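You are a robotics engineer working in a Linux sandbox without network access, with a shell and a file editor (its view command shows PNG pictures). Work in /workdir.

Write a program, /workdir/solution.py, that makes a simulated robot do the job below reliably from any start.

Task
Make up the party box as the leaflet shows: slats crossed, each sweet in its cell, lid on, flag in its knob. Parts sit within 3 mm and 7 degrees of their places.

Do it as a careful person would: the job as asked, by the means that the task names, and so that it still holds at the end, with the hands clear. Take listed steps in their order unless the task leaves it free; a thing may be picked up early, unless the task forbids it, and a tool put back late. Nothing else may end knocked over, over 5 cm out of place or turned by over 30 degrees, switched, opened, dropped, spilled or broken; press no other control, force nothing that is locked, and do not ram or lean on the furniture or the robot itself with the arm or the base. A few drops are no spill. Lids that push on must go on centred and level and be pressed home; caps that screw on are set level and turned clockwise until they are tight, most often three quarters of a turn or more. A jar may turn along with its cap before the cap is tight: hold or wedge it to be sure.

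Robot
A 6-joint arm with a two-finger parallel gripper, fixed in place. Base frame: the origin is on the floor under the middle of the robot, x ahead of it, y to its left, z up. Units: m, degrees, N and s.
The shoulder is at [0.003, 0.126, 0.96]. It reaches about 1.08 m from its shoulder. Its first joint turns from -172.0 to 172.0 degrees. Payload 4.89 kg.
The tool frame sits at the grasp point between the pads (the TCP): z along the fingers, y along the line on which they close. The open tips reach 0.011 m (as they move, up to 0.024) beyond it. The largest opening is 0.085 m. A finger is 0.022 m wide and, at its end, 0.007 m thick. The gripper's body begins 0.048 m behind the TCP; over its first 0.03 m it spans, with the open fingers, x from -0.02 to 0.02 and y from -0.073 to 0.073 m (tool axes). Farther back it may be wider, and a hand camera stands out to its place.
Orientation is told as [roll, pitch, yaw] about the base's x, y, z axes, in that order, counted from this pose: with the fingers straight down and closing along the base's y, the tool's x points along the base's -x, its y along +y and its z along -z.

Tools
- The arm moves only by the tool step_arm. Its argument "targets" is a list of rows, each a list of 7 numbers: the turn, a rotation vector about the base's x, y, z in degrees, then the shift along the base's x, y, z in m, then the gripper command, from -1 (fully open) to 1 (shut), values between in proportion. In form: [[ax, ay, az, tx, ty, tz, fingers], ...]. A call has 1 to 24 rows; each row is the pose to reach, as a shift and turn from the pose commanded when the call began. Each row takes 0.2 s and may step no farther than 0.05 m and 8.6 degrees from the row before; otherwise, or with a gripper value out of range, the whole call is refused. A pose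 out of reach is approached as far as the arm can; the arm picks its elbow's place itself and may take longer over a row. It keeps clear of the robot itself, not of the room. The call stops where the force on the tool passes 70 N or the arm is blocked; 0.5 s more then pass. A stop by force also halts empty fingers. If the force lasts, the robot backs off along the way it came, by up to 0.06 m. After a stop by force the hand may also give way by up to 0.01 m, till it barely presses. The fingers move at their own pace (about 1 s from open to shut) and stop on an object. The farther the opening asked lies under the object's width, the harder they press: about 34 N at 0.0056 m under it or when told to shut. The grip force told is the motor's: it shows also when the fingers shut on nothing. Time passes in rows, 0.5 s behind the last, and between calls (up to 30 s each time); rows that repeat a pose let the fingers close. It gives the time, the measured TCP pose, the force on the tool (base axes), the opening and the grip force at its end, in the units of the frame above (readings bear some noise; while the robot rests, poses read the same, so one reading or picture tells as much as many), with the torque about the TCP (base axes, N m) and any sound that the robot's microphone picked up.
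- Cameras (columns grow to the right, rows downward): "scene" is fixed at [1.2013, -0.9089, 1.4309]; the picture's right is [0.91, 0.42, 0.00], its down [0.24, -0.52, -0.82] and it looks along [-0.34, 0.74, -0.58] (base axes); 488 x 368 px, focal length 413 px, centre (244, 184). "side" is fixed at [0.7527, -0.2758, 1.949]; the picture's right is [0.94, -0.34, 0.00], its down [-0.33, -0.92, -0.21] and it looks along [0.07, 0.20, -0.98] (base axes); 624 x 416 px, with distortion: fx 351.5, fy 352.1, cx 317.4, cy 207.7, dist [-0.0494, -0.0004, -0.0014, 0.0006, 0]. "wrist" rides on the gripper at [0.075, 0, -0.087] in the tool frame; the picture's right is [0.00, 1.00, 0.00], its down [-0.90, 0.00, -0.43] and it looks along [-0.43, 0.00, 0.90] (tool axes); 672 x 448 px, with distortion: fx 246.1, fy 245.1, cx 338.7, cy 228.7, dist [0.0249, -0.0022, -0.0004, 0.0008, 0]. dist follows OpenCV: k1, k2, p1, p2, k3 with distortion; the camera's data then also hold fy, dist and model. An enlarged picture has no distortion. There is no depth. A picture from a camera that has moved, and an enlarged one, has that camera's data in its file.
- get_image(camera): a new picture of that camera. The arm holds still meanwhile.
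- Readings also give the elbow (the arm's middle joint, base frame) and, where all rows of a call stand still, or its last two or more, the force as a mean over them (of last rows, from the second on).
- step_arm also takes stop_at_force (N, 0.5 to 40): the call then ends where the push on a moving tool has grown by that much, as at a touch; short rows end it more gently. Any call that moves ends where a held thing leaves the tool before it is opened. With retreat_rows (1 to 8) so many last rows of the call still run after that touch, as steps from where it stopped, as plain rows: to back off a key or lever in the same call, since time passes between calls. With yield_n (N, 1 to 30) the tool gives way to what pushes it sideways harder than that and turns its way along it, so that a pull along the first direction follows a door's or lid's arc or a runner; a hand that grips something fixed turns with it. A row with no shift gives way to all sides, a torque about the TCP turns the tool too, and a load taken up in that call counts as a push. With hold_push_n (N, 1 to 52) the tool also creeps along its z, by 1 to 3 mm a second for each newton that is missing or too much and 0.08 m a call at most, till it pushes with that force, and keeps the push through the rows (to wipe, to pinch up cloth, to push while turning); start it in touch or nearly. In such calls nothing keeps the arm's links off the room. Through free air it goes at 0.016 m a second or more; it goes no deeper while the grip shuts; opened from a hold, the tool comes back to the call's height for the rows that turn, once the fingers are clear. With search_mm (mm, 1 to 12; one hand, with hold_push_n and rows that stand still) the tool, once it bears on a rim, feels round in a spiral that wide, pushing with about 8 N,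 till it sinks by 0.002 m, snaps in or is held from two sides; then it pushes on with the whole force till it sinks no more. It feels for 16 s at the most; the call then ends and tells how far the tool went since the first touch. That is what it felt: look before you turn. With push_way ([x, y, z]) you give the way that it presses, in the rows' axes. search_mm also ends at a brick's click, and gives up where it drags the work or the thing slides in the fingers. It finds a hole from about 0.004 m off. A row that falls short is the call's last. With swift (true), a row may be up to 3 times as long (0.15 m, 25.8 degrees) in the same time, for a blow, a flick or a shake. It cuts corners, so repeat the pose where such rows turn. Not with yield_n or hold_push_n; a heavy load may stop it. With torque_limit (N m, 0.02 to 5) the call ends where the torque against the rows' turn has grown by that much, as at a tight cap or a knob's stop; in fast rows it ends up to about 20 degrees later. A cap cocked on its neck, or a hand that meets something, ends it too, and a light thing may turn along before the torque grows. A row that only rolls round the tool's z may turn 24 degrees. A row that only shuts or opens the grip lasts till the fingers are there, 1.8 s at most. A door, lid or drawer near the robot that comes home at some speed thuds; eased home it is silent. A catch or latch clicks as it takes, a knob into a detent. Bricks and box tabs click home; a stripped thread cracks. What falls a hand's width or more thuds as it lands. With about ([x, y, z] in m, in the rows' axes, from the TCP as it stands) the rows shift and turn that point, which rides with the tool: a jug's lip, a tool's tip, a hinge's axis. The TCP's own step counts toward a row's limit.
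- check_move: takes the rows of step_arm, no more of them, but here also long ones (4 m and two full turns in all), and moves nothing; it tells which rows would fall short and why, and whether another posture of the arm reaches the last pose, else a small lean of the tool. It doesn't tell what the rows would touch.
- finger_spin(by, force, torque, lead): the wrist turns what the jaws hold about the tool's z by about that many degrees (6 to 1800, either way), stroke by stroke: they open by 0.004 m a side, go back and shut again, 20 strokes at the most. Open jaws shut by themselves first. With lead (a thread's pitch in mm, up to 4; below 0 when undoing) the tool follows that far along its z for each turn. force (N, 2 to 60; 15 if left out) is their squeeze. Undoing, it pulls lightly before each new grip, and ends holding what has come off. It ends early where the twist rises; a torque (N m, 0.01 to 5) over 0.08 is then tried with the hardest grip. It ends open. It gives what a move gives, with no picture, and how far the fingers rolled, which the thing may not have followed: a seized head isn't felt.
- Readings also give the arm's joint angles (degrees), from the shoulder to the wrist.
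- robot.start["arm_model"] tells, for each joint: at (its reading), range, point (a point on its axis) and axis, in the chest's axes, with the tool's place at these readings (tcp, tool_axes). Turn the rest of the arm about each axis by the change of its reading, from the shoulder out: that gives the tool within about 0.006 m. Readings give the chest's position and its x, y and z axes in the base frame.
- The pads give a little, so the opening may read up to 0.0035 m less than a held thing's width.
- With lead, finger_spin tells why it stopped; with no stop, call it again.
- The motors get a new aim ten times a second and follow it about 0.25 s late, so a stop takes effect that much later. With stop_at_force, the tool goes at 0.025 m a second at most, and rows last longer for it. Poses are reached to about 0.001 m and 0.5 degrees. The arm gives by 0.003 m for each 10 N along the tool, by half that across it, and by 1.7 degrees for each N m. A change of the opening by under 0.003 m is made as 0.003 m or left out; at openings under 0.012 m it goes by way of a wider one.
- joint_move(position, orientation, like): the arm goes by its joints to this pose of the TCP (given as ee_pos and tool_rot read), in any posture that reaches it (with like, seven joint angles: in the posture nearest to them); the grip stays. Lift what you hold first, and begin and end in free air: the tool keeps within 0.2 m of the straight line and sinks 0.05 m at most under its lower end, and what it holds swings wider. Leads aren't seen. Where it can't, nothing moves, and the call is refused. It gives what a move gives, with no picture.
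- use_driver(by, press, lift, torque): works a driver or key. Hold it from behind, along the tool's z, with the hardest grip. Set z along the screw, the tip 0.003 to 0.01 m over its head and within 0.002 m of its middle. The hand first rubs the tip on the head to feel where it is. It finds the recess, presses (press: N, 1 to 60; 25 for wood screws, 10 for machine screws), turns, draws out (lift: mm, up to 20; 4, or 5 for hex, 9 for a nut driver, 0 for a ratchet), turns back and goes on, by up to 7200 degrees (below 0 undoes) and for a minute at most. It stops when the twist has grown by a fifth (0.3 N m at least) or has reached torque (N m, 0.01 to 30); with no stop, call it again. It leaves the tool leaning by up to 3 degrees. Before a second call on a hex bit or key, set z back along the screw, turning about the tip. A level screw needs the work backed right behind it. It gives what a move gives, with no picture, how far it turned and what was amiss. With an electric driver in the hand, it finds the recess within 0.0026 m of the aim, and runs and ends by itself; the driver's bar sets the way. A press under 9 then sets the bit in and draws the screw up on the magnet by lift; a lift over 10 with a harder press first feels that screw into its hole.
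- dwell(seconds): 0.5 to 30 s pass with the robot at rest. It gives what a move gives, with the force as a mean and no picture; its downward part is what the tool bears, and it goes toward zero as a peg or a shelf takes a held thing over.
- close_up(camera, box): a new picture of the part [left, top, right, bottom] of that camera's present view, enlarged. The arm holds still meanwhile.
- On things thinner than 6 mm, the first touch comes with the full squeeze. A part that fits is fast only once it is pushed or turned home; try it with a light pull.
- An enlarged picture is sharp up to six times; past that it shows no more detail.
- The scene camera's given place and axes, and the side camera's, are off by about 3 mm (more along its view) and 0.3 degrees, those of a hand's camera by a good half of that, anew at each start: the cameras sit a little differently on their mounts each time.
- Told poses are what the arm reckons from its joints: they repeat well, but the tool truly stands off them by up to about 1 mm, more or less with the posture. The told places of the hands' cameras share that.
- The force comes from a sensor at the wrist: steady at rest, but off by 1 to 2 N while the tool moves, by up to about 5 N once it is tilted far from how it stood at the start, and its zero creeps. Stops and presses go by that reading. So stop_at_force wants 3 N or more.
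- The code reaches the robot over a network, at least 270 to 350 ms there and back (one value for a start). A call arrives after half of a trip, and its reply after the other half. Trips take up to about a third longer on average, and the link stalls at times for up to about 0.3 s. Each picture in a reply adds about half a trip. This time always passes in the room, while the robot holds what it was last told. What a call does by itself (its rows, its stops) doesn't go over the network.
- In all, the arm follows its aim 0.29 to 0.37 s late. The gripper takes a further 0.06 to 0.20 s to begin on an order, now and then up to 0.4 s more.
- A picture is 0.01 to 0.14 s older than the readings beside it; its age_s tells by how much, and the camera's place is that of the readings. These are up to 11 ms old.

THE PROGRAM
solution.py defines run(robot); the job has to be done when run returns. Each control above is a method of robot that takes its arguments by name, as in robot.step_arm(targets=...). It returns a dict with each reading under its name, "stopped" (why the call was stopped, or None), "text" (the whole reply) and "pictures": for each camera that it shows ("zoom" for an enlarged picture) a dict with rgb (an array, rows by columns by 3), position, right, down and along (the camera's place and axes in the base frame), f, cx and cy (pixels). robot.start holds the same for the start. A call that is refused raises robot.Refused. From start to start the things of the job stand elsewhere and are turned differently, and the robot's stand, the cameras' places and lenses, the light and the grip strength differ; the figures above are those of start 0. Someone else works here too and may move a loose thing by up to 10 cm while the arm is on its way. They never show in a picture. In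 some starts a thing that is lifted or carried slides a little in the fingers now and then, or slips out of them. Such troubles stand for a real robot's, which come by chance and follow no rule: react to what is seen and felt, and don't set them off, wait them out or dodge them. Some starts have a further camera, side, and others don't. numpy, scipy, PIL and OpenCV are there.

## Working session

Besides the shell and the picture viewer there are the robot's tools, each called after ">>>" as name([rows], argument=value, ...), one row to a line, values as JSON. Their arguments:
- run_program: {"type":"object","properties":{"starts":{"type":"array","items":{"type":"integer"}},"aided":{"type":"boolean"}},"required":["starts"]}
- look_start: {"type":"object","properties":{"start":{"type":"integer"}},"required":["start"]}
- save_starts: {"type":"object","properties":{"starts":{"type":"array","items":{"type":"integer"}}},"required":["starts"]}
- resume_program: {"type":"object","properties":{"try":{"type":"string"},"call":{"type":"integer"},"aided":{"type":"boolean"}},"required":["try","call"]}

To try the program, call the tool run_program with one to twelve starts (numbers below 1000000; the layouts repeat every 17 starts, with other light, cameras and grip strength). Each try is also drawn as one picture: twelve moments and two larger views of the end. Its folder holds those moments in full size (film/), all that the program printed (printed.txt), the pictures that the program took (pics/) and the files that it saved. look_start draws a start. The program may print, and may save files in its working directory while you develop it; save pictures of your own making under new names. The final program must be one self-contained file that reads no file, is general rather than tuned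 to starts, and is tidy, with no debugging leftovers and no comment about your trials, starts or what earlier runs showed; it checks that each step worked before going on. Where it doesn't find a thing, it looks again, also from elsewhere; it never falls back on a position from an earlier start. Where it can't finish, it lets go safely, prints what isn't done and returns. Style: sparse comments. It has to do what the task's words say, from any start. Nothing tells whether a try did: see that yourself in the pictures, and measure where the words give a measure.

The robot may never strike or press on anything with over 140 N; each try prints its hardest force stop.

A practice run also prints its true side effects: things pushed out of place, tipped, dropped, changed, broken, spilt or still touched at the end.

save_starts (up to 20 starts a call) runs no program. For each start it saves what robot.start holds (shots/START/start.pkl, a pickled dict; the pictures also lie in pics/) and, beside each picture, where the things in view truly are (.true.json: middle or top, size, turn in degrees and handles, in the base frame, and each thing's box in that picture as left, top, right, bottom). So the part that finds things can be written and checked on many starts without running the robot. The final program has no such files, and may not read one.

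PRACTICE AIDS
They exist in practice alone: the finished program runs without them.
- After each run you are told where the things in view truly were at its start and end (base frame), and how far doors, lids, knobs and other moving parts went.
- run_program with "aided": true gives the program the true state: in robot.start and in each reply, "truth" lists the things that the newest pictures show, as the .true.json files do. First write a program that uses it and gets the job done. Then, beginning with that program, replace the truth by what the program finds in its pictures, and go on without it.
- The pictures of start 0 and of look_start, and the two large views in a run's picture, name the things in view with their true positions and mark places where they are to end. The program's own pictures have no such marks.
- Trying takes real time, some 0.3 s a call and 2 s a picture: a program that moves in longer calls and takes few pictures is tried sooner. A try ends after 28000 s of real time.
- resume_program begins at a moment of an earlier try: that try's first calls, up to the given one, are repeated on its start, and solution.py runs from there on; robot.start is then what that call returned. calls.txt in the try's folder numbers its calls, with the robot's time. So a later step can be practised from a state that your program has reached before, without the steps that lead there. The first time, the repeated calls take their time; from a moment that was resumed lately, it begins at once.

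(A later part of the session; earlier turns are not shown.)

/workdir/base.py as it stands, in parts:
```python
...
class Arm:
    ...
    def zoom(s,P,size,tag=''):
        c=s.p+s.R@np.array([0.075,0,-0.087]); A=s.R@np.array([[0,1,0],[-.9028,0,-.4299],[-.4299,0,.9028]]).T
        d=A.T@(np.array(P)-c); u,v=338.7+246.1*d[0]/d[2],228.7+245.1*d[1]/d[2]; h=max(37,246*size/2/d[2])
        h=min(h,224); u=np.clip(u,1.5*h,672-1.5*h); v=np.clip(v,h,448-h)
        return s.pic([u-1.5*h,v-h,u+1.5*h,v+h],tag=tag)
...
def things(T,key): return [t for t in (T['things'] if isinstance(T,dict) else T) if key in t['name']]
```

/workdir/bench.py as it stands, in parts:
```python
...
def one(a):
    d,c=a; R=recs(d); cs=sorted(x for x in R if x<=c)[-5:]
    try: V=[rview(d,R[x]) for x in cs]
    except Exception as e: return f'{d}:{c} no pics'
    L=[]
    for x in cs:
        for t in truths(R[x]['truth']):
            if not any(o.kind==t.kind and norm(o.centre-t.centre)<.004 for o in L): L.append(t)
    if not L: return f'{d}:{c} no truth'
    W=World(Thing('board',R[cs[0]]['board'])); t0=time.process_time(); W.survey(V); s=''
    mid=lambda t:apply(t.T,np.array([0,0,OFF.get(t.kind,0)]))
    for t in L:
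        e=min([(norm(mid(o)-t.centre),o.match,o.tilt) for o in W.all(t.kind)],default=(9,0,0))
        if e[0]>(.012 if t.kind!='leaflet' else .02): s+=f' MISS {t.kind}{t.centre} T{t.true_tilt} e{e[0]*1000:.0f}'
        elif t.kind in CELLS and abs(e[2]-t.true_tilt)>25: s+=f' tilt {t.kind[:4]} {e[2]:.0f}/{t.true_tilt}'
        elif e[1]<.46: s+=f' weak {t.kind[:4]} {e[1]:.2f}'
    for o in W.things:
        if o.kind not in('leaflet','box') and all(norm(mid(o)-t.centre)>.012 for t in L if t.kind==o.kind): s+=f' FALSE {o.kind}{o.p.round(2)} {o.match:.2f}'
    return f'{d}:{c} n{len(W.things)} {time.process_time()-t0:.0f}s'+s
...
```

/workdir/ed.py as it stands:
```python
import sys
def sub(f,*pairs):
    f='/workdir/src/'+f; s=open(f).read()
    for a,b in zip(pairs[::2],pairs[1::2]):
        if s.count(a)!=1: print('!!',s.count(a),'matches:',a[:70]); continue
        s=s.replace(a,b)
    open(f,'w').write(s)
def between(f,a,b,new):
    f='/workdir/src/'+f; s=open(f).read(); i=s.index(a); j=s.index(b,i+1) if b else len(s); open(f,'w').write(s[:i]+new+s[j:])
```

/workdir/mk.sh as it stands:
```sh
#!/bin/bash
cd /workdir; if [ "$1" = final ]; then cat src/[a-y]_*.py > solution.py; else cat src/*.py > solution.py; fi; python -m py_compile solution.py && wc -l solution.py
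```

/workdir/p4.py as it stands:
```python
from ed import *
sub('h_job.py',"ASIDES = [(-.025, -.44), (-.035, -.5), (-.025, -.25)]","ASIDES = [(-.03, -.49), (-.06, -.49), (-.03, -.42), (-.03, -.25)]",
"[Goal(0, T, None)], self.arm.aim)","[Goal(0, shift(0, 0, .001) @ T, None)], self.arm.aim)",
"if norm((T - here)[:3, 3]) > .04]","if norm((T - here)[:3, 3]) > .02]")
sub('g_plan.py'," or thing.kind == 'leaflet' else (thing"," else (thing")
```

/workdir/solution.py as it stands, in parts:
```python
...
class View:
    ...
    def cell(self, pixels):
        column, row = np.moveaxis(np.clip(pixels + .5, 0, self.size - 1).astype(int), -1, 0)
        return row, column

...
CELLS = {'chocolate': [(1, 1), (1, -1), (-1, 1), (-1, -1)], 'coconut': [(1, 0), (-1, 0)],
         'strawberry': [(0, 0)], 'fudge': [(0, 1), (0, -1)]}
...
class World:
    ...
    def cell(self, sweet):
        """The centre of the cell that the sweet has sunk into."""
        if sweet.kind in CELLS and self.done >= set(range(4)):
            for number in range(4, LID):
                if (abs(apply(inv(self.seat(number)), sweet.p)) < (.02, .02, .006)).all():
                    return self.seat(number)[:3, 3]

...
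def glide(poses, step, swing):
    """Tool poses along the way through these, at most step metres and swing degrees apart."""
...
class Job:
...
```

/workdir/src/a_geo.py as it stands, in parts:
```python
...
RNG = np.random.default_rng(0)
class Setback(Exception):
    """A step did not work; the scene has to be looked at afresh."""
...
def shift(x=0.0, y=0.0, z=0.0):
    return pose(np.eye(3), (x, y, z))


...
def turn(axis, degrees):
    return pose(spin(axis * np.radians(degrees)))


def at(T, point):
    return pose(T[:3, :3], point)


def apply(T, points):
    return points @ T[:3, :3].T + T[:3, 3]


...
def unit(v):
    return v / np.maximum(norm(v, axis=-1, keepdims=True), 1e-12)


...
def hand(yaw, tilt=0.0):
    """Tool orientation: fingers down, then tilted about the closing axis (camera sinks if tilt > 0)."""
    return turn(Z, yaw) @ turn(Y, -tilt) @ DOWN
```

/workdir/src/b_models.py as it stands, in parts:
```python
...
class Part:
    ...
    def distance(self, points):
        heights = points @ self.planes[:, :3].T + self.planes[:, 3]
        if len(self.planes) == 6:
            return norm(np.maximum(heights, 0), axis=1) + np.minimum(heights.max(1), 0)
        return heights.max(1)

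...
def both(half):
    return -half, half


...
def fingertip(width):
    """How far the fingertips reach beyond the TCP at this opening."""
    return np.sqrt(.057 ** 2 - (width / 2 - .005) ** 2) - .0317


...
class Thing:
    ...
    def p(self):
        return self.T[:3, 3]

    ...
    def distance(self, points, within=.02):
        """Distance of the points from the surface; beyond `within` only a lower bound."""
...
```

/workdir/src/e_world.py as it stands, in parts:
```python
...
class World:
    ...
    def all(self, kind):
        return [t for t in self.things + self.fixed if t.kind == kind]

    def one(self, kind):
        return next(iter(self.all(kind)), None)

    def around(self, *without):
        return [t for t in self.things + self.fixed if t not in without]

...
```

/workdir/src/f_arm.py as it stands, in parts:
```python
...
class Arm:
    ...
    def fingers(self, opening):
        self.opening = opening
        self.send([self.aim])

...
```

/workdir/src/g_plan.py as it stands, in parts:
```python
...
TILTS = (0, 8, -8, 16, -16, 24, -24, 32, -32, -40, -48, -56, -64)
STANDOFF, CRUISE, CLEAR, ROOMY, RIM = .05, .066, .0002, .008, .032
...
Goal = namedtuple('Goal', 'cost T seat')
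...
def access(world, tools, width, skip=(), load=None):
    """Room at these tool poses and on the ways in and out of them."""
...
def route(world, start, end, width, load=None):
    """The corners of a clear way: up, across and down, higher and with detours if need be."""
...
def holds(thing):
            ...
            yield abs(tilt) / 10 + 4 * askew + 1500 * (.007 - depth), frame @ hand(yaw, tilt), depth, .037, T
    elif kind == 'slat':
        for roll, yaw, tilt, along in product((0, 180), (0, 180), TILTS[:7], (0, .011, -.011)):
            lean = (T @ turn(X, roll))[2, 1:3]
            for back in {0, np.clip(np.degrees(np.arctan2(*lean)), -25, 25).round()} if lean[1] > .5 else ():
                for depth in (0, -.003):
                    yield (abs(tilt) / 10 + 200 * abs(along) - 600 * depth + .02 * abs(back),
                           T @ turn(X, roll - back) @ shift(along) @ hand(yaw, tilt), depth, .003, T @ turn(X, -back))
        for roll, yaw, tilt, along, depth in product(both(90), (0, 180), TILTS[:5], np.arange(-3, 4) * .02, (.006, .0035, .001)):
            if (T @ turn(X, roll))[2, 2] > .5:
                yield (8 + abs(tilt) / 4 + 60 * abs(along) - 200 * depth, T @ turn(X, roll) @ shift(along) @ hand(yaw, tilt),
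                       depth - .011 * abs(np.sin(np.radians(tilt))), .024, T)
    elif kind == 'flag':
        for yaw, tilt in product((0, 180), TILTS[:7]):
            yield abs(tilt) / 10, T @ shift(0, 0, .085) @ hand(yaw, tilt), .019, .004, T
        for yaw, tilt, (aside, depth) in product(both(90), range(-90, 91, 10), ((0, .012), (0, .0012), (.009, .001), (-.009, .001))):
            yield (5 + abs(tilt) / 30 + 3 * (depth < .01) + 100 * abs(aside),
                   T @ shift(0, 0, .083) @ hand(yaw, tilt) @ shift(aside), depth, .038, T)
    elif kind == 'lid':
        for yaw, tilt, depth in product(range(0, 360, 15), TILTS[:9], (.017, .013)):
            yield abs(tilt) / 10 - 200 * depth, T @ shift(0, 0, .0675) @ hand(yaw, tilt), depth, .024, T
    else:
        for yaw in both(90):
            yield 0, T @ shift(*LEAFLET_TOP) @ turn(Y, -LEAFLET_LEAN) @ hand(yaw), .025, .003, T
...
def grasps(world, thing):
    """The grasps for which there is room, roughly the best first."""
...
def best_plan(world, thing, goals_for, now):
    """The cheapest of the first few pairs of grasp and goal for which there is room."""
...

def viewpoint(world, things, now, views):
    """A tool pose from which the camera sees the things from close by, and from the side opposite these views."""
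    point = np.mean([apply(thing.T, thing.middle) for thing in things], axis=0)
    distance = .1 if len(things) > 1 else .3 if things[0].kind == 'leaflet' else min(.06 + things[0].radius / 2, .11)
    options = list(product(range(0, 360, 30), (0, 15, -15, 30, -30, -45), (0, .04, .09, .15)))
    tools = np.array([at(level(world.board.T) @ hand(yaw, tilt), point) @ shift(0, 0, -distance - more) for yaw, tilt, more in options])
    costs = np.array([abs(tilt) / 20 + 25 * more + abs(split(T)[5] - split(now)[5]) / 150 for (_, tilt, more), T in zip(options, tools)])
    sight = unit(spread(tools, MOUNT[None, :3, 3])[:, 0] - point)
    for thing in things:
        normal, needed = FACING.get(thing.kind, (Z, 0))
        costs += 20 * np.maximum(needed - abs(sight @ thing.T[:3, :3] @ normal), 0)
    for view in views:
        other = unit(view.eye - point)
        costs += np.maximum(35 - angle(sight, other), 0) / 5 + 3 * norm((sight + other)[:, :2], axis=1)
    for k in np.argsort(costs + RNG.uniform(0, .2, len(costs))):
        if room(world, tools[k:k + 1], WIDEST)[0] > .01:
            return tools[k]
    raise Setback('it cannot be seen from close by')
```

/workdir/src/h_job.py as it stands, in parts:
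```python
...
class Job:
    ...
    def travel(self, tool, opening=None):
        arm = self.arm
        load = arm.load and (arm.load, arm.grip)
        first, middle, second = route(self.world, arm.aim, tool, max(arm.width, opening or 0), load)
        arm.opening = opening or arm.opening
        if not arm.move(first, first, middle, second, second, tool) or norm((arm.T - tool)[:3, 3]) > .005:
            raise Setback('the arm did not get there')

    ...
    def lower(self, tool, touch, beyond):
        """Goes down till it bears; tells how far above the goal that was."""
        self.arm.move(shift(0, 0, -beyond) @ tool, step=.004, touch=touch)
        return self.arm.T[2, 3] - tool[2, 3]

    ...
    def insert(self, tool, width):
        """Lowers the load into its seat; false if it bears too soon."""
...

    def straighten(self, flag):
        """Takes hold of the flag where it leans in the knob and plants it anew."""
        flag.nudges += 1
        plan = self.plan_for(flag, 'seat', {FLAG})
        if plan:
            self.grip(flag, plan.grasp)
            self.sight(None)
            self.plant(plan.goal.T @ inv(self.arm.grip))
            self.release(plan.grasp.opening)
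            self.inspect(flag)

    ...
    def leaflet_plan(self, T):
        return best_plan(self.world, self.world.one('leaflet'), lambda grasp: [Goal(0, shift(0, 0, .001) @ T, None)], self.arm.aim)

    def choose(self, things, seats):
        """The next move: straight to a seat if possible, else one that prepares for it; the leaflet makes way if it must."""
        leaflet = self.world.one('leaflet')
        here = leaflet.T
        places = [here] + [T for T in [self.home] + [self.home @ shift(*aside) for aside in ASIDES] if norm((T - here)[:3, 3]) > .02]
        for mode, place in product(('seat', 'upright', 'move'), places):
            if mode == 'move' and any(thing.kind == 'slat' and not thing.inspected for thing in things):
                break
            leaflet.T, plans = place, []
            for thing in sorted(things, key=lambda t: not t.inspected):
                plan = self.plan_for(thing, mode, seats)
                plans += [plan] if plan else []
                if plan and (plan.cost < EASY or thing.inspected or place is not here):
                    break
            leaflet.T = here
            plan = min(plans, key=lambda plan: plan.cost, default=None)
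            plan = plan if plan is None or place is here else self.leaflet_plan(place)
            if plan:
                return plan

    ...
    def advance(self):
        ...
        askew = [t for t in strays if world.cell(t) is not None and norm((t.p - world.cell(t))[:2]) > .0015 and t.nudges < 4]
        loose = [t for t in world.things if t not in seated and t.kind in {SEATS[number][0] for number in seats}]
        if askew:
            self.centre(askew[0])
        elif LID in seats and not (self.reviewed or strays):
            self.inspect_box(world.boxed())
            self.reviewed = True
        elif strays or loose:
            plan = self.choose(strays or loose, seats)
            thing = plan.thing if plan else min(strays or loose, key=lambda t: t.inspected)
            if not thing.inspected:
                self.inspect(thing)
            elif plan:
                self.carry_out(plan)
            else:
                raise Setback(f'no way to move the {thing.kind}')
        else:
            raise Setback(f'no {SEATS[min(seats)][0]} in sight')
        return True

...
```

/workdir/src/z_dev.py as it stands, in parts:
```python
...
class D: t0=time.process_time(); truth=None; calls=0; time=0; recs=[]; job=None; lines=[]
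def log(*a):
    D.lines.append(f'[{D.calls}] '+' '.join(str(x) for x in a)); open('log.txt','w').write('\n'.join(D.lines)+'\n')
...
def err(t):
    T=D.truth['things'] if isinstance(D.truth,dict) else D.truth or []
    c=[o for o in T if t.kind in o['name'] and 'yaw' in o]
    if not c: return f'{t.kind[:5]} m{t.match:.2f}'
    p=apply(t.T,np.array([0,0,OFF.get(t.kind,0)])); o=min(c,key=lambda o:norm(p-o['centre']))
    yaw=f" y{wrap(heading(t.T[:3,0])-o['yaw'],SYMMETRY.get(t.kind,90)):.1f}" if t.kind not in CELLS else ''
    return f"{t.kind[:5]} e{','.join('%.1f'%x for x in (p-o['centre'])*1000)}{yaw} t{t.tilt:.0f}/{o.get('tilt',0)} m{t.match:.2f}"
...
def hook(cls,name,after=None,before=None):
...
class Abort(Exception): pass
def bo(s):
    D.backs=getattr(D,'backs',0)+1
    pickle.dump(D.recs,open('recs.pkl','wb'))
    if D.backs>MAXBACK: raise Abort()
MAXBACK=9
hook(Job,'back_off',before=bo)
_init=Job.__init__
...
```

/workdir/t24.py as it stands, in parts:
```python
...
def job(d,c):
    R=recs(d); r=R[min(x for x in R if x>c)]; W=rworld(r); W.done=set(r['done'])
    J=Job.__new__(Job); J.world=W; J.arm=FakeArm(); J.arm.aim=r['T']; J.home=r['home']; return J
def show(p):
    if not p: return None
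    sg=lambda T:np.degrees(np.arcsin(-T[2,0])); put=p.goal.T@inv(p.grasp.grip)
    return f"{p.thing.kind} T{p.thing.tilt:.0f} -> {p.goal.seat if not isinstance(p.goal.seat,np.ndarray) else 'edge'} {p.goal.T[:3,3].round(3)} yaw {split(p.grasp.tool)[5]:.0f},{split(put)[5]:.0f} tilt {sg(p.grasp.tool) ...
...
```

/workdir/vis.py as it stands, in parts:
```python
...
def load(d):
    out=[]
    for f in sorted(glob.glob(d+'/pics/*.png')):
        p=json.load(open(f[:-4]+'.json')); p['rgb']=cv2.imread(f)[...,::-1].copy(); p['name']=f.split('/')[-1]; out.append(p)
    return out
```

```bash
cd /workdir; cat > /tmp/e.py <<'EOF'
import sys; sys.path.insert(0,'/workdir')
from ed import *
between('g_plan.py',"        for roll, yaw, tilt, along, depth in product(both(90), (0, 180), TILTS[:5]","    elif kind == 'flag':",
"""        for roll, yaw, tilt, along, depth in product(both(90), (0, 180), TILTS[:5], np.arange(-3, 4) * .02, (.006, .0035, .001)):
            lean = (T @ turn(X, roll))[2, 1:3]
            for back in {0, 5 * round(np.degrees(np.arctan2(*lean)) / 5)} if lean[1] > .5 else ():
                rise, width = np.abs(turn(X, back)[2, 1:3] * .024)
                yield (8 + abs(tilt) / 4 + 60 * abs(along) - 200 * depth + abs(back) / 10,
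                       T @ turn(X, roll - back) @ shift(along) @ hand(yaw, tilt),
                       depth + rise / 2 - .011 * abs(np.sin(np.radians(tilt))), round(width + rise / 8, 3), T)
""")
sub('g_plan.py',"def viewpoint(",'''def drags(world, thing):
    """A tool pose with the shut fingertips on top of the thing, and a shift that brings it into freer space."""
    points, others, options = apply(thing.T, thing.beads), world.around(thing), []
    spots = apply(thing.T, thing.middle + (thing.high - thing.low) * RNG.uniform(-.35, .35, (200, 3)))
    for spot, course, yaw, tilt in zip(spots, *RNG.uniform(0, 360, (2, 200)), RNG.choice(TILTS[:9], 200)):
        top = points[norm((points - spot)[:, :2], axis=1) < .013, 2].max(initial=0)
        tool = at(hand(yaw, tilt), (*spot[:2], top + .011 * abs(np.sin(np.radians(tilt))))) @ shift(0, 0, -fingertip(0))
        move = .03 * turn(Z, course)[:3, 0]
        free = min(t.distance(points + k * move, .03).min() + .012 * (2 - k) for t in others for k in (.5, 1))
        options.append((abs(tilt) / 20 - 150 * min(free, .035) + 30 * move @ unit(thing.p - world.board.p), tool, shift(*move)))
    for _, tool, move in sorted(options, key=lambda option: option[0]):
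        if (access(world, np.array([tool, move @ tool]), 0, [thing]) > CLEAR).all():
            return tool, move
    raise Setback(f'no way to move the {thing.kind}')


def viewpoint(''')
sub('h_job.py',
"""        return best_plan(self.world, self.world.one('leaflet'), lambda grasp: [Goal(0, shift(0, 0, .001) @ T, None)], self.arm.aim)
""","""        goal = Goal(0, at(T, (*T[:2, 3], self.world.table + .001)), None)
        return best_plan(self.world, self.world.one('leaflet'), lambda grasp: [goal], self.arm.aim)
""",
"""            leaflet.T, plans = place, []
""","""            leaflet.T, plans = at(place, (*place[:2, 3], here[2, 3])), []
""",
"""                raise Setback(f'no way to move the {thing.kind}')
""","""                self.drag(things[RNG.integers(len(things))])
""",
"""            plan = self.choose(strays or loose, seats)
            thing = plan.thing if plan else min(strays or loose, key=lambda t: t.inspected)
""","""            things = strays or loose
            plan = self.choose(things, seats)
            thing = plan.thing if plan else min(things, key=lambda t: t.inspected)
""",
"    def straighten(",'''    def drag(self, thing):
        """Draws a thing that cannot be gripped a little way with the fingertips."""
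        arm = self.arm
        tool, move = drags(self.world, thing)
        self.travel(shift(0, 0, STANDOFF) @ tool, .012)
        arm.fingers(0)
        if abs(self.lower(tool, 3, .004)) < .005:
            tool = shift(0, 0, -.001) @ arm.aim
            arm.move(tool, move @ tool, step=.004, touch=12)
        arm.move(shift(0, 0, STANDOFF) @ arm.aim, step=.012)
        raise Setback(f'the {thing.kind} had to be drawn clear')

    def straighten(''')
EOF
python /tmp/e.py; cat > t25.py <<'EOF'
from t24 import *
J=job('034_start5',156); W=J.world; t=[t for t in W.all('slat') if 100<t.tilt<140][0]; t.inspected=True
t0=time.time(); print(len(list(grasps(W,t)))); print(show(J.choose([t],{3})),time.time()-t0); t0=time.time(); a,b=drags(W,t); print(a,b[:3,3],t.p,time.time()-t0)
J=job('034_start13',265); W=J.world; T=[t for t in W.all('chocolate') if t.p[0]>1.03]; print(show(J.choose(T,{4,5})))
EOF
time python t25.py
```

```text
19
slat T120 -> edge [0.812 0.214 0.757] yaw 0,0 tilt -0,0 lean 0,20 w0.022 c11.5 3.912285327911377
[[-0.7851 -0.6194  0.      0.7378]
 [-0.6194  0.7851  0.      0.0758]
 [-0.      0.     -1.      0.7934]
 [ 0.      0.      0.      1.    ]] [ 0.03   -0.0006  0.    ] [0.7216 0.0765 0.7611] 0.4595668315887451
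leaflet T0 -> None [ 0.567 -0.585  0.74 ] yaw 89,90 tilt 0,0 lean 29,29 w0.003 c0.5
real	0m5.906s
user	0m6.058s
sys	0m0.396s
```

```bash
cd /workdir; cat > /tmp/e.py <<'EOF'
import sys; sys.path.insert(0,'/workdir')
from ed import *
sub('g_plan.py',"        move = .03 * turn(Z, course)[:3, 0]","        move = (.03 if world.cell(thing) is None else .008) * turn(Z, course)[:3, 0]")
sub('z_dev.py',"MAXBACK=9\n","""MAXBACK=14
DROP={}
_travel=Job.travel
def travel2(s,tool,*a):
    A=s.arm
    if not hasattr(D,'rng'): D.rng=np.random.default_rng(int(s.robot.start['pictures']['scene']['rgb'].sum())+SALT)
    if A.load and D.fresh:
        D.fresh=False
        if D.rng.random()<DROP.get(A.load.kind,DROP.get('sweet',0) if A.load.kind in CELLS else 0):
            c=route(s.world,A.aim,tool,A.width,(A.load,A.grip)); P=glide([A.aim,*c,tool],.02,7); k=D.rng.integers(len(P))
            A.move(*P[:k+1]); log('INJECT drop',A.load.kind,A.T[:3,3].round(3)); A.fingers(A.width+.012)
    return _travel(s,tool,*a)
Job.travel=travel2; SALT=0; D.fresh=False
hook(Job,'carry_out',before=lambda s,p:setattr(D,'fresh',True))
hook(Job,'drag',before=lambda s,t:log('== drag',err(t)))
""","def bo(s):\n","def bo(s):\n    if D.backs_log: log('back')\n" if 0 else "def bo(s):\n")
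EOF
python /tmp/e.py; sed -i "s/cs=sorted(x for x in R if x<=c)\[-5:\]/cs=sorted(x for x in R if x<=c)[-7 if d>'035' else -5:]/" bench.py
cat > stress.sh <<'EOF'
#!/bin/bash
cd /workdir; ./mk.sh; echo "DROP=$1; MAXBACK=${2:-20}; SALT=${3:-0}" >> solution.py; python -c "import runpy; runpy.run_path('solution.py')"; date
EOF
chmod +x stress.sh; ./stress.sh "dict(slat=.4,sweet=.15,lid=.4,flag=.5)"
```

```text
1783 solution.py
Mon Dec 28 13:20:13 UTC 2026
```

>>> run_program(starts=[1,5,6,13,7,8], aided=true)

```text
start 1: the program ran to its end; ended at 2233 s after 811 calls; force stops 0; side effects: none; picture: runs/035_start1/film.png
truly, at the start (base frame, m): divider slat middle [0.76, 0.115, 0.764], turned -180.0 degrees; divider slat middle [0.76, 0.155, 0.764], turned -180.0 degrees; divider slat middle [0.76, 0.195, 0.764], turned -180.0 degrees; divider slat middle [0.76, 0.235, 0.764], turned -180.0 degrees; chocolate sweet middle [0.981, 0.054, 0.757], turned -83.0 degrees; chocolate sweet middle [0.747, 0.308, 0.757], turned 112.0 degrees; chocolate sweet middle [0.682, -0.086, 0.769], turned 13.0 degrees; chocolate sweet middle [0.815, -0.327, 0.769], turned -124.0 degrees; coconut sweet middle [0.975, -0.101, 0.757], turned 178.0 degrees; coconut sweet middle [0.766, 0.028, 0.769], turned 95.0 degrees; peanut fudge middle [0.83, -0.032, 0.768], turned 71.0 degrees; peanut fudge middle [0.68, 0.045, 0.768], turned 90.0 degrees; strawberry sweet middle [0.661, -0.02, 0.769], turned -3.0 degrees; window lid middle [0.797, -0.508, 0.785], turned 29.0 degrees; little flag middle [0.71, -0.342, 0.794], turned 90.0 degrees; yellow t-shirt middle [0.512, 0.196, 0.772], its own corners (two of the hem, then the upper outer ends) [[0.591, 0.2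, 0.741], [0.519, 0.192, 0.741], [0.463, 0.294, 0.741], [0.567, 0.119, 0.741]], the middle of its top edge [0.428, 0.219, 0.745], 20% lying open
truly, at the end (base frame, m): divider slat middle [0.799, -0.182, 0.77], turned -90.0 degrees; divider slat middle [0.855, -0.182, 0.77], turned 90.0 degrees; divider slat middle [0.827, -0.154, 0.77], turned 180.0 degrees; divider slat middle [0.827, -0.21, 0.77], turned 180.0 degrees; chocolate sweet middle [0.883, -0.238, 0.775], turned -35.0 degrees; chocolate sweet middle [0.771, -0.236, 0.775], turned 110.0 degrees; chocolate sweet middle [0.771, -0.127, 0.775], turned 8.0 degrees; chocolate sweet middle [0.883, -0.127, 0.775], turned -146.0 degrees; coconut sweet middle [0.772, -0.182, 0.775], turned 158.0 degrees; coconut sweet middle [0.883, -0.182, 0.775], turned 74.0 degrees; peanut fudge middle [0.827, -0.126, 0.774], turned 123.0 degrees; peanut fudge middle [0.827, -0.237, 0.774], turned 115.0 degrees; strawberry sweet middle [0.827, -0.182, 0.775], turned 2.0 degrees; window lid middle [0.827, -0.182, 0.791], turned 0.0 degrees; little flag middle [0.827, -0.183, 0.849], turned 90.0 degrees; sweets box middle [0.827, -0.182, 0.768], turned 90.0 degrees
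Starting over from what is there: it slipped out of the fingers
Starting over from what is there: the slat could not be gripped
Starting over from what is there: it slipped out of the fingers
Starting over from what is there: the slat could not be gripped
Starting over from what is there: it slipped out of the fingers
Starting over from what is there: it slipped out of the fingers
Starting over from what is there: it slipped out of the fingers
Starting over from what is there: it slipped out of the fingers
Starting over from what is there: it slipped out of the fingers
Starting over from what is there: it slipped out of the fingers
Starting over from what is there: no clear way for the arm
Starting over from what is there: it slipped out of the fingers
Starting over from what is there: it slipped out of the fingers
The party box is made up.

start 5: the program ran to its end; ended at 2440 s after 919 calls; force stops 0; side effects: sweets morango0 broken; picture: runs/035_start5/film.png
truly, at the start (base frame, m): divider slat middle [0.71, 0.065, 0.764], turned 180.0 degrees; divider slat middle [0.71, 0.105, 0.764], turned 180.0 degrees; divider slat middle [0.71, 0.145, 0.764], turned 180.0 degrees; divider slat middle [0.71, 0.185, 0.764], turned 180.0 degrees; chocolate sweet middle [0.918, -0.014, 0.757], turned -20.0 degrees; chocolate sweet middle [0.761, -0.055, 0.769], turned -63.0 degrees; chocolate sweet middle [0.678, -0.055, 0.769], turned 1.0 degrees; chocolate sweet middle [0.944, -0.27, 0.756], turned -58.0 degrees; coconut sweet middle [0.936, -0.152, 0.756], turned -147.0 degrees; coconut sweet middle [0.625, -0.154, 0.769], turned 163.0 degrees; peanut fudge middle [0.72, 0.006, 0.768], turned 2.0 degrees; peanut fudge middle [0.642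, 0.026, 0.768], turned -92.0 degrees; strawberry sweet middle [0.705, 0.259, 0.757], turned -140.0 degrees; window lid middle [0.738, -0.585, 0.785], turned 2.0 degrees; little flag middle [0.66, -0.393, 0.794], turned 90.0 degrees; yellow t-shirt middle [0.462, 0.146, 0.772], its own corners (two of the hem, then the upper outer ends) [[0.541, 0.15, 0.741], [0.469, 0.142, 0.741], [0.413, 0.244, 0.741], [0.517, 0.069, 0.741]], the middle of its top edge [0.378, 0.169, 0.745], 20% lying open
truly, at the end (base frame, m): divider slat middle [0.806, -0.23, 0.77], turned -90.0 degrees; divider slat middle [0.748, -0.23, 0.77], turned 90.0 degrees; divider slat middle [0.777, -0.258, 0.77], turned 180.0 degrees; divider slat middle [0.777, -0.201, 0.77], turned 180.0 degrees; chocolate sweet middle [0.833, -0.175, 0.775], turned -18.0 degrees; chocolate sweet middle [0.833, -0.286, 0.775], turned -55.0 degrees; chocolate sweet middle [0.722, -0.174, 0.775], turned -11.0 degrees; chocolate sweet middle [0.721, -0.286, 0.775], turned 46.0 degrees; coconut sweet middle [0.832, -0.23, 0.775], turned 33.0 degrees; coconut sweet middle [0.72, -0.23, 0.775], turned -146.0 degrees; peanut fudge middle [0.777, -0.175, 0.774], turned 10.0 degrees; peanut fudge middle [0.777, -0.286, 0.774], turned -107.0 degrees; strawberry sweet middle [0.776, -0.231, 0.775], turned -97.0 degrees; window lid middle [0.777, -0.231, 0.791], turned 0.0 degrees; little flag middle [0.767, -0.486, 0.754], turned 173.0 degrees; sweets box middle [0.777, -0.23, 0.768], turned 90.0 degrees
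Starting over from what is there: it slipped out of the fingers
Starting over from what is there: it slipped out of the fingers
Starting over from what is there: not everything is in sight
Starting over from what is there: no flag in sight
Starting over from what is there: no flag in sight
Starting over from what is there: no flag in sight
Starting over from what is there: no flag in sight
Starting over from what is there: no flag in sight
Starting over from what is there: no flag in sight
Starting over from what is there: no flag in sight
Starting over from what is there: the flag is not where it was
Starting over from what is there: the flag is not where it was
Starting over from what is there: the flag is not where it was
Starting over from what is there: not everything is in sight
Starting over from what is there: no flag in sight
Starting over from what is there: no flag in sight
Starting over from what is there: no flag in sight
Starting over from what is there: the flag is not where it was
Starting over from what is there: no clear way for the arm
Starting over from what is there: the flag had to be drawn clear
Starting over from what is there: the flag could not be gripped

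start 6: the program ran to its end; ended at 3870 s after 1345 calls; force stops 0; side effects: sweets morango0 broken; picture: runs/035_start6/film.png
truly, at the start (base frame, m): divider slat middle [0.81, 0.115, 0.764], turned -180.0 degrees; divider slat middle [0.81, 0.155, 0.764], turned -180.0 degrees; divider slat middle [0.81, 0.195, 0.764], turned -180.0 degrees; divider slat middle [0.81, 0.235, 0.764], turned -180.0 degrees; chocolate sweet middle [1.041, 0.067, 0.756], turned 98.0 degrees; chocolate sweet middle [0.775, 0.311, 0.757], turned -11.0 degrees; chocolate sweet middle [0.693, -0.076, 0.769], turned 161.0 degrees; chocolate sweet middle [0.966, -0.414, 0.769], turned -125.0 degrees; coconut sweet middle [1.029, -0.037, 0.757], turned -105.0 degrees; coconut sweet middle [0.814, -0.013, 0.769], turned 14.0 degrees; peanut fudge middle [0.877, -0.045, 0.768], turned -12.0 degrees; peanut fudge middle [0.745, -0.011, 0.768], turned 122.0 degrees; strawberry sweet middle [0.84, 0.316, 0.757], turned -49.0 degrees; window lid middle [0.822, -0.507, 0.785], turned 173.0 degrees; little flag middle [0.76, -0.342, 0.794], turned 90.0 degrees; sweets leaflet middle [0.56, -0.18, 0.873], turned 90.0 degrees
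truly, at the end (base frame, m): divider slat middle [0.849, -0.179, 0.77], turned -90.0 degrees; divider slat middle [0.906, -0.179, 0.77], turned -90.0 degrees; divider slat middle [0.877, -0.207, 0.77], turned 180.0 degrees; divider slat middle [0.878, -0.15, 0.77], turned 180.0 degrees; chocolate sweet middle [0.822, -0.122, 0.775], turned 140.0 degrees; chocolate sweet middle [0.934, -0.122, 0.775], turned -46.0 degrees; chocolate sweet middle [0.82, -0.235, 0.775], turned 137.0 degrees; chocolate sweet middle [0.933, -0.235, 0.775], turned -128.0 degrees; coconut sweet middle [0.933, -0.179, 0.775], turned 100.0 degrees; coconut sweet middle [0.821, -0.179, 0.775], turned 43.0 degrees; peanut fudge middle [0.878, -0.123, 0.774], turned -57.0 degrees; peanut fudge middle [0.876, -0.234, 0.774], turned 94.0 degrees; strawberry sweet middle [0.877, -0.178, 0.775], turned 64.0 degrees; window lid middle [0.878, -0.178, 0.791], turned 180.0 degrees; little flag middle [0.878, -0.176, 0.849], turned 90.0 degrees; sweets leaflet middle [0.559, -0.179, 0.873], turned 90.0 degrees
Starting over from what is there: it slipped out of the fingers
Starting over from what is there: it slipped out of the fingers
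Starting over from what is there: it slipped out of the fingers
Starting over from what is there: it slipped out of the fingers
Starting over from what is there: it slipped out of the fingers
Starting over from what is there: not everything is in sight
Starting over from what is there: no clear way for the arm
Starting over from what is there: it slipped out of the fingers
Starting over from what is there: no clear way for the arm
Starting over from what is there: no clear way for the arm
Starting over from what is there: no clear way for the arm
Starting over from what is there: no clear way for the arm
Starting over from what is there: the coconut is not where it was
Starting over from what is there: it slipped out of the fingers
Starting over from what is there: no clear way for the arm
Starting over from what is there: the coconut is not where it was
Starting over from what is there: it slipped out of the fingers
Starting over from what is there: no clear way for the arm
Starting over from what is there: no clear way for the arm
Starting over from what is there: no clear way for the arm

start 13: the program ran to its end; ended at 1376 s after 541 calls; force stops 0; side effects: none; picture: runs/035_start13/film.png
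truly, at the start (base frame, m): divider slat middle [0.86, 0.215, 0.764], turned -180.0 degrees; divider slat middle [0.86, 0.255, 0.764], turned -180.0 degrees; divider slat middle [0.86, 0.295, 0.764], turned -180.0 degrees; divider slat middle [0.86, 0.335, 0.764], turned -180.0 degrees; chocolate sweet middle [1.047, 0.089, 0.769], turned 86.0 degrees; chocolate sweet middle [0.92, 0.145, 0.769], turned 90.0 degrees; chocolate sweet middle [0.786, -0.001, 0.769], turned 46.0 degrees; chocolate sweet middle [1.094, -0.216, 0.756], turned -89.0 degrees; coconut sweet middle [0.981, 0.082, 0.769], turned -89.0 degrees; coconut sweet middle [0.784, 0.087, 0.769], turned -79.0 degrees; peanut fudge middle [0.899, 0.058, 0.768], turned 2.0 degrees; peanut fudge middle [0.749, 0.171, 0.768], turned -94.0 degrees; strawberry sweet middle [0.788, 0.396, 0.757], turned -29.0 degrees; window lid middle [0.878, -0.418, 0.785], turned -78.0 degrees; little flag middle [0.81, -0.242, 0.794], turned 90.0 degrees; sweets leaflet middle [0.606, -0.092, 0.873], turned 90.0 degrees
truly, at the end (base frame, m): divider slat middle [0.899, -0.081, 0.77], turned 90.0 degrees; divider slat middle [0.955, -0.081, 0.77], turned 90.0 degrees; divider slat middle [0.927, -0.052, 0.77], turned 180.0 degrees; divider slat middle [0.927, -0.11, 0.77], turned 180.0 degrees; chocolate sweet middle [0.982, -0.025, 0.775], turned 92.0 degrees; chocolate sweet middle [0.87, -0.137, 0.775], turned 79.0 degrees; chocolate sweet middle [0.87, -0.026, 0.775], turned 8.0 degrees; chocolate sweet middle [0.982, -0.137, 0.775], turned -80.0 degrees; coconut sweet middle [0.983, -0.083, 0.775], turned -78.0 degrees; coconut sweet middle [0.87, -0.081, 0.775], turned -103.0 degrees; peanut fudge middle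 [0.926, -0.138, 0.774], turned 33.0 degrees; peanut fudge middle [0.926, -0.026, 0.774], turned -145.0 degrees; strawberry sweet middle [0.926, -0.081, 0.775], turned -32.0 degrees; window lid middle [0.927, -0.08, 0.791], turned -90.0 degrees; little flag middle [0.926, -0.081, 0.849], turned 90.0 degrees; sweets leaflet middle [0.603, -0.094, 0.873], turned 89.0 degrees
Starting over from what is there: it slipped out of the fingers
Starting over from what is there: it slipped out of the fingers
Starting over from what is there: no clear way for the arm
Starting over from what is there: no clear way for the arm
Starting over from what is there: no clear way for the arm
Starting over from what is there: the leaflet is not where it was
The party box is made up.

start 7: the program ran to its end; ended at 1289 s after 510 calls; force stops 0; side effects: sweets morango0 broken; picture: runs/035_start7/film.png
truly, at the start (base frame, m): divider slat middle [0.81, 0.165, 0.764], turned -180.0 degrees; divider slat middle [0.81, 0.205, 0.764], turned -180.0 degrees; divider slat middle [0.81, 0.245, 0.764], turned -180.0 degrees; divider slat middle [0.81, 0.285, 0.764], turned -180.0 degrees; chocolate sweet middle [1.018, 0.051, 0.757], turned -169.0 degrees; chocolate sweet middle [0.825, 0.08, 0.769], turned -103.0 degrees; chocolate sweet middle [0.749, 0.012, 0.769], turned 110.0 degrees; chocolate sweet middle [0.951, -0.369, 0.769], turned -61.0 degrees; coconut sweet middle [1.039, -0.079, 0.757], turned 134.0 degrees; coconut sweet middle [0.806, 0.01, 0.769], turned -97.0 degrees; peanut fudge middle [0.87, 0.025, 0.768], turned 90.0 degrees; peanut fudge middle [0.749, 0.333, 0.756], turned 12.0 degrees; strawberry sweet middle [0.852, 0.328, 0.757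], turned -1.0 degrees; window lid middle [0.766, -0.497, 0.785], turned -69.0 degrees; little flag middle [0.76, -0.292, 0.794], turned 90.0 degrees; yellow t-shirt middle [0.562, 0.246, 0.772], its own corners (two of the hem, then the upper outer ends) [[0.641, 0.25, 0.741], [0.569, 0.242, 0.741], [0.513, 0.344, 0.741], [0.617, 0.169, 0.741]], the middle of its top edge [0.478, 0.269, 0.745], 20% lying open
truly, at the end (base frame, m): divider slat middle [0.848, -0.131, 0.77], turned 90.0 degrees; divider slat middle [0.905, -0.132, 0.77], turned 90.0 degrees; divider slat middle [0.878, -0.102, 0.77], turned 180.0 degrees; divider slat middle [0.877, -0.159, 0.77], turned 180.0 degrees; chocolate sweet middle [0.934, -0.075, 0.775], turned -166.0 degrees; chocolate sweet middle [0.82, -0.187, 0.775], turned -123.0 degrees; chocolate sweet middle [0.933, -0.188, 0.775], turned 152.0 degrees; chocolate sweet middle [0.821, -0.076, 0.775], turned -106.0 degrees; coconut sweet middle [0.821, -0.131, 0.775], turned -139.0 degrees; coconut sweet middle [0.933, -0.132, 0.775], turned -101.0 degrees; peanut fudge middle [0.878, -0.075, 0.774], turned 77.0 degrees; peanut fudge middle [0.878, -0.188, 0.774], turned -5.0 degrees; strawberry sweet middle [0.877, -0.132, 0.775], turned -2.0 degrees; window lid middle [0.877, -0.131, 0.791], turned -91.0 degrees; little flag middle [0.877, -0.13, 0.849], turned 89.0 degrees; sweets box middle [0.877, -0.131, 0.768], turned 90.0 degrees
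Starting over from what is there: it slipped out of the fingers
Starting over from what is there: it slipped out of the fingers
Starting over from what is there: it slipped out of the fingers
Starting over from what is there: it slipped out of the fingers
The party box is made up.

start 8: the program ran to its end; ended at 1867 s after 722 calls; force stops 0; side effects: none; picture: runs/035_start8/film.png
truly, at the start (base frame, m): divider slat middle [0.81, 0.065, 0.764], turned 180.0 degrees; divider slat middle [0.81, 0.105, 0.764], turned 180.0 degrees; divider slat middle [0.81, 0.145, 0.764], turned 180.0 degrees; divider slat middle [0.81, 0.185, 0.764], turned 180.0 degrees; chocolate sweet middle [1.037, -0.245, 0.757], turned 20.0 degrees; chocolate sweet middle [0.705, -0.001, 0.769], turned 88.0 degrees; chocolate sweet middle [0.748, -0.056, 0.769], turned 176.0 degrees; chocolate sweet middle [0.975, -0.368, 0.769], turned -17.0 degrees; coconut sweet middle [0.978, -0.001, 0.769], turned 67.0 degrees; coconut sweet middle [0.8, -0.075, 0.769], turned 90.0 degrees; peanut fudge middle [0.87, -0.075, 0.768], turned 90.0 degrees; peanut fudge middle [0.773, 0.231, 0.756], turned -22.0 degrees; strawberry sweet middle [0.718, -0.151, 0.769], turned -29.0 degrees; window lid middle [0.826, -0.584, 0.785], turned -166.0 degrees; little flag middle [0.76, -0.393, 0.794], turned 90.0 degrees; sweets leaflet middle [0.56, -0.23, 0.873], turned 90.0 degrees
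truly, at the end (base frame, m): divider slat middle [0.849, -0.232, 0.77], turned -91.0 degrees; divider slat middle [0.905, -0.233, 0.77], turned 89.0 degrees; divider slat middle [0.877, -0.26, 0.77], turned 179.0 degrees; divider slat middle [0.877, -0.203, 0.77], turned 179.0 degrees; chocolate sweet middle [0.933, -0.289, 0.775], turned 25.0 degrees; chocolate sweet middle [0.821, -0.175, 0.775], turned 62.0 degrees; chocolate sweet middle [0.934, -0.176, 0.775], turned -147.0 degrees; chocolate sweet middle [0.822, -0.288, 0.775], turned -34.0 degrees; coconut sweet middle [0.821, -0.231, 0.775], turned -8.0 degrees; coconut sweet middle [0.933, -0.233, 0.775], turned 38.0 degrees; peanut fudge middle [0.877, -0.288, 0.774], turned 70.0 degrees; peanut fudge middle [0.878, -0.176, 0.774], turned -12.0 degrees; strawberry sweet middle [0.876, -0.232, 0.775], turned -32.0 degrees; window lid middle [0.878, -0.231, 0.791], turned -91.0 degrees; little flag middle [0.878, -0.232, 0.849], turned 90.0 degrees; sweets leaflet middle [0.56, -0.232, 0.873], turned 90.0 degrees
Starting over from what is there: no clear way for the arm
Starting over from what is there: it slipped out of the fingers
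Starting over from what is there: the chocolate is not where it was
Starting over from what is there: it slipped out of the fingers
Starting over from what is there: it slipped out of the fingers
Starting over from what is there: it slipped out of the fingers
Starting over from what is there: the leaflet is not where it was
The party box is made up.
```

```bash
cd /workdir; for r in 035_start5 035_start6 035_start7 035_start1 035_start8 035_start13 034_start0 034_start2 032_start3 032_start10; do echo "-- $r"; awk '/== /{on=/straw/} on' runs/$r/log.txt | grep "== \|fing\|lower\|INJ\|FORCE" | sed 's/ yaw.*tilt/ tilt/; s/\[[0-9]*\] *//; s/ w0.*//; s/\[[^]]*\]//g; s/strawberry//' | tr '\n' ';' | cut -c1-420; echo; done
```

```text
-- 035_start5
==   T0 -> 10  tilt 0,0;fing 0.0310 0.0318 4.0;lower -0.3 ;

-- 035_start6
==   T0 -> 10  tilt 0,0;fing 0.0340 0.0351 4.4;INJECT drop  ;SETBACK in fingers it slipped out of the fingers ;==   T0 -> None  tilt 0,0;fing 0.0340 0.0351 2.2;fing 0.0330 0.0343 3.0;fing 0.0320 0.0343 4.7;lower -1.6 ;==   T0 -> 10  tilt 0,0;fing 0.0330 0.0339 3.4;INJECT drop  ;SETBACK in fingers it slipped out of the fingers ;==   T0 -> 10  tilt -4,-4;fing 0.0330 0.032 24.1;SETBACK in carry_out it slipped out of the

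-- 035_start7
==   T0 -> 10  tilt 0,0;fing 0.0310 0.0321 4.9;lower -0.2 ;fing 0.0260 0.0273 3.2;

-- 035_start1
==   T0 -> 10  tilt 0,0;fing 0.0340 0.0357 3.5;lower 0.7 ;fing 0.0260 0.0288 7.2;

-- 035_start8
==   T0 -> 10  tilt 0,0;fing 0.0340 0.0353 3.6;lower 0.1 ;fing 0.0260 0.0287 8.5;

-- 035_start13
==   T0 -> 10  tilt 0,0;fing 0.0350 0.0353 4.8;lower 0.3 ;fing 0.0260 0.0288 7.9;

-- 034_start0
==   T0 -> 10  tilt 0,0;fing 0.0340 0.034 3.2;lower 0.2 ;fing 0.0260 0.0281 5.6;

-- 034_start2
==   T0 -> 10  tilt 0,0;fing 0.0330 0.0349 3.0;fing 0.0320 0.0344 5.5;lower 0.2 ;fing 0.0260 0.0284 7.5;

-- 032_start3
==   T0 -> 10  tilt 0,0;fing 0.0350 0.036 2.1;fing 0.0340 0.0355 3.9;lower -0.1 ;fing 0.0260 0.0293 8.5;

-- 032_start10
==   T0 -> 10  tilt 0,0;fing 0.0340 0.0351 1.9;fing 0.0330 0.0348 4.1;lower -0.3 ;fing 0.0260 0.0285 7.1;
```

```bash
cd /workdir; for r in 035_start5 035_start7; do echo "-- $r"; grep -n "straw\|INJ\|FORCE\|STOP" runs/$r/log.txt | grep -v "survey\|box box.*slat" | cut -c1-170 | head -14; done; grep -A12 "== strawberry.*tilt -4,-4" runs/035_start6/log.txt | cut -c1-170; cat runs/035_start7/printed.txt | tail -5; ls runs/035_start7
```

```text
-- 035_start5
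65:[221] INJECT drop chocolate [0.826 0.059 0.839]
108:[365]  insp straw e0.7,0.6,1.2 t0/0 m0.76 
109:[365] == strawberry [0.706 0.26  0.758] T0 -> 10 [ 0.777 -0.23   0.798] yaw 45,90 tilt 0,0 w0.037 c1.1 t=933
110:[370] STOP stopped in row 1: the held thing left the tool; the commande
111:[374] STOP stopped in row 1: the held thing left the tool; the commande
113:[378]  pick straw e0.7,0.6,1.2 t0/0 m0.76 w 0.0318 4.0
114:[381]  sight straw e0.3,0.3,0.8 t0/0 m0.76 d [0. 0. 0.] 0.0 box e0.1,-0.5,1.1 y-0.0 t0/0 m0.85
116:[385] STOP stopped in row 1: the held thing left the tool; the commande
117:[392]  box box e0.2,-0.3,1.0 y-0.1 t0/0 m0.85 straw e1.0,0.1,0.6 t0/0 m0.54 off10:-0.2,-0.7,0.1 TRUE -1.0,-1.0,0.5
146:[479] INJECT drop flag [ 0.748 -0.273  0.929]
-- 035_start7
8:[41] INJECT drop slat [ 0.903 -0.129  0.843]
30:[121] INJECT drop slat [0.851 0.008 0.844]
88:[314]  insp straw e-0.1,0.6,0.9 t0/0 m0.76 
89:[314] == strawberry [0.852 0.329 0.758] T0 -> 10 [ 0.877 -0.131  0.797] yaw 90,89 tilt 0,0 w0.037 c0.9 t=821
90:[319] STOP stopped in row 1: the held thing left the tool; the commande
91:[323] STOP stopped in row 1: the held thing left the tool; the commande
93:[327]  pick straw e-0.1,0.6,0.9 t0/0 m0.76 w 0.0321 4.9
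94:[330]  sight straw e0.6,0.1,1.5 t0/0 m0.76 d [0. 0. 0.] 0.0 box e0.4,-0.5,0.5 y-0.5 t0/0 m0.88
97:[341]  box box e0.6,-0.2,0.2 y-0.4 t0/0 m0.88 straw e0.4,1.0,0.0 t0/0 m0.62 off10:-0.3,0.2,0.3 TRUE 0.0,-1.0,0.5
126:[428] INJECT drop flag [ 0.878 -0.132  0.928]
133:[457] INJECT drop flag [ 0.878 -0.133  0.93 ]
[886] == strawberry [ 0.834 -0.063  0.769] T0 -> 10 [ 0.877 -0.179  0.797] yaw 90,90 tilt -4,-4 w0.037 c2.2 t=2539
[894] STOP stopped in row 1: the held thing left the tool; the commande
[896]  fing 0.0330 0.032 24.1
[896]  pick straw e0.1,0.1,-0.4 t0/0 m0.65 w 0.032 24.1
[897] STOP stopped in row 1: the held thing left the tool; the commande
[897] SETBACK in carry_out it slipped out of the fingers []
[912] survey 17 leaf 0.49 | box 0.91 | lid 0.56 | flag 0.68 T8 | slat 0.68 | slat 0.65 | slat 0.64 | slat 0.64 | choc 0.80 | choc 0.80 | choc 0.80 | choc 0.75 | coco 0.57
[917]  box box e-0.2,-0.9,0.4 y-0.3 t0/0 m0.91 slat e-1.1,-1.9,-0.1 y-0.3 t180/180 m0.76 off2:0.0,0.0,0.0 TRUE 1.0,1.0,0.5 slat e-0.4,-0.9,-0.1 y-0.3 t180/180 m0.66 off3:
[922]  insp leafl e-5.9,0.3,0.3 y0.0 t0/0 m0.52 
[922] == leaflet [ 0.551 -0.181  0.74 ] T0 -> None [ 0.524 -0.67   0.741] yaw -90,-90 tilt 0,0 w0.003 c0.3 t=2658
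[926]  fing 0.0000 0.0027 29.0
[926]  pick leafl e-5.9,0.3,0.3 y0.0 t0/0 m0.52 w 0.0027 29.0
[927] SETBACK in travel no clear way for the arm []
Starting over from what is there: it slipped out of the fingers
Starting over from what is there: it slipped out of the fingers
Starting over from what is there: it slipped out of the fingers
Starting over from what is there: it slipped out of the fingers
The party box is made up.
calls.txt
film
film.png
log.txt
pics
printed.txt
recs.pkl
solution.py
```

```bash
cd /workdir; cat > solution.py <<'EOF'
def run(robot):
    print(robot.start['text'][:1500] if 'text' in robot.start else '', robot.start['grip_width'])
    def f(w,n=1):
        r=robot.step_arm(targets=[[0,0,0,0,0,0,1-2*w/.085]]*n); print(w,r['grip_width'],r['grip_force'],r['ft_force'],r['time_s'],r['stopped']); return r
    robot.close_up(camera='wrist',box=[240,220,440,353])
    r=f(.035); print(r['text'])
    robot.close_up(camera='wrist',box=[240,220,440,353])
EOF
```

```text
(no output)
```

>>> resume_program(try="035_start7", call=318, aided=true)

```text
start 7: the program ran to its end; ended at 832 s after 3 calls; force stops 0; side effects: sweets morango0 is still touched; picture: runs/036_start7/film.png
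truly, at the start (base frame, m): divider slat middle [0.81, 0.165, 0.764], turned -180.0 degrees; divider slat middle [0.81, 0.205, 0.764], turned -180.0 degrees; divider slat middle [0.81, 0.245, 0.764], turned -180.0 degrees; divider slat middle [0.81, 0.285, 0.764], turned -180.0 degrees; chocolate sweet middle [1.018, 0.051, 0.757], turned -169.0 degrees; chocolate sweet middle [0.825, 0.08, 0.769], turned -103.0 degrees; chocolate sweet middle [0.749, 0.012, 0.769], turned 110.0 degrees; chocolate sweet middle [0.951, -0.369, 0.769], turned -61.0 degrees; coconut sweet middle [1.039, -0.079, 0.757], turned 134.0 degrees; coconut sweet middle [0.806, 0.01, 0.769], turned -97.0 degrees; peanut fudge middle [0.87, 0.025, 0.768], turned 90.0 degrees; peanut fudge middle [0.749, 0.333, 0.756], turned 12.0 degrees; strawberry sweet middle [0.852, 0.328, 0.757], turned -1.0 degrees; window lid middle [0.766, -0.497, 0.785], turned -69.0 degrees; little flag middle [0.76, -0.292, 0.794], turned 90.0 degrees; yellow t-shirt middle [0.562, 0.246, 0.772], its own corners (two of the hem, then the upper outer ends) [[0.641, 0.25, 0.741], [0.569, 0.242, 0.741], [0.513, 0.344, 0.741], [0.617, 0.169, 0.741]], the middle of its top edge [0.478, 0.269, 0.745], 20% lying open
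truly, at the end (base frame, m): divider slat middle [0.848, -0.131, 0.77], turned 90.0 degrees; divider slat middle [0.906, -0.132, 0.77], turned 89.0 degrees; divider slat middle [0.878, -0.102, 0.77], turned 180.0 degrees; divider slat middle [0.877, -0.159, 0.77], turned 180.0 degrees; chocolate sweet middle [0.934, -0.075, 0.775], turned -166.0 degrees; chocolate sweet middle [0.82, -0.187, 0.775], turned -123.0 degrees; chocolate sweet middle [0.933, -0.188, 0.775], turned 152.0 degrees; chocolate sweet middle [0.821, -0.076, 0.775], turned -106.0 degrees; coconut sweet middle [0.821, -0.131, 0.775], turned -139.0 degrees; coconut sweet middle [0.933, -0.132, 0.775], turned -101.0 degrees; peanut fudge middle [0.87, 0.031, 0.768], turned 90.0 degrees; peanut fudge middle [0.749, 0.333, 0.756], turned 12.0 degrees; strawberry sweet middle [0.852, 0.328, 0.757], turned -1.0 degrees; window lid middle [0.766, -0.497, 0.785], turned -69.0 degrees; little flag middle [0.76, -0.294, 0.794], turned 90.0 degrees; yellow t-shirt middle [0.562, 0.246, 0.772], its own corners (two of the hem, then the upper outer ends) [[0.641, 0.25, 0.741], [0.569, 0.242, 0.741], [0.513, 0.344, 0.741], [0.617, 0.169, 0.741]], the middle of its top edge [0.478, 0.269, 0.745], 20% lying open
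time_s: 828.6
ee_pos: [0.852, 0.3289, 0.7717]
tool_rot: [-0.1, -0.1, 89.8]
ft_force: [-0.1, 0.1, 0.0]
wrist_torque: [-0.02, -0.01, 0.0]
grip_width: 0.0525
grip_force: 0.0
joint angles: [13.5, 63.2, 0.0, 47.4, 110.8, 89.9, -76.3]
elbow: [0.4273, 0.0961, 1.1521]
joints allow a turn about the tool's z of: [250.0, -90.0]
chest position: [0.0001, 0.0, 0.9599]
chest axes: [[1.0, 0.0, 0.0], [0.0, 1.0, 0.0], [0.0, 0.0, 1.0]] 0.0525
0.035 0.0348 0.0 [-0.2, 0.3, 0.1] 831.1 stopped in row 1: the held thing left the tool; the commanded pose is now the measured one
time_s: 831.1
ee_pos: [0.852, 0.3288, 0.7713]
tool_rot: [-0.1, -0.1, 90.3]
ft_force: [-0.2, 0.3, 0.1]
mean force: [-0.04, 0.1, 0.62]
wrist_torque: [-0.04, -0.01, -0.02]
grip_width: 0.0348
grip_force: 0.0
joint angles: [13.5, 63.2, 0.0, 47.4, 110.8, 89.9, -76.8]
elbow: [0.4272, 0.096, 1.1509]
joints allow a turn about the tool's z of: [250.0, -90.0]
chest position: [0.0001, 0.0, 0.9599]
chest axes: [[1.0, 0.0, 0.0], [0.0, 1.0, 0.0], [0.0, 0.0, 1.0]]
stopped in row 1: the held thing left the tool; the commanded pose is now the measured one
```

```bash
cd /workdir; ls runs/036_start7/pics | tail -6; python - <<'EOF'
import cv2,glob,numpy as np
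f=sorted(glob.glob('/workdir/runs/036_start7/pics/*zoom.png'))[-2:]
print(f); cv2.imwrite('/workdir/v/a.png',np.hstack([cv2.resize(cv2.imread(x),(600,400)) for x in f]))
EOF
```

```text
363_zoom.json
363_zoom.png
365_zoom.json
365_zoom.png
['/workdir/runs/036_start7/pics/363_zoom.png', '/workdir/runs/036_start7/pics/365_zoom.png']
```

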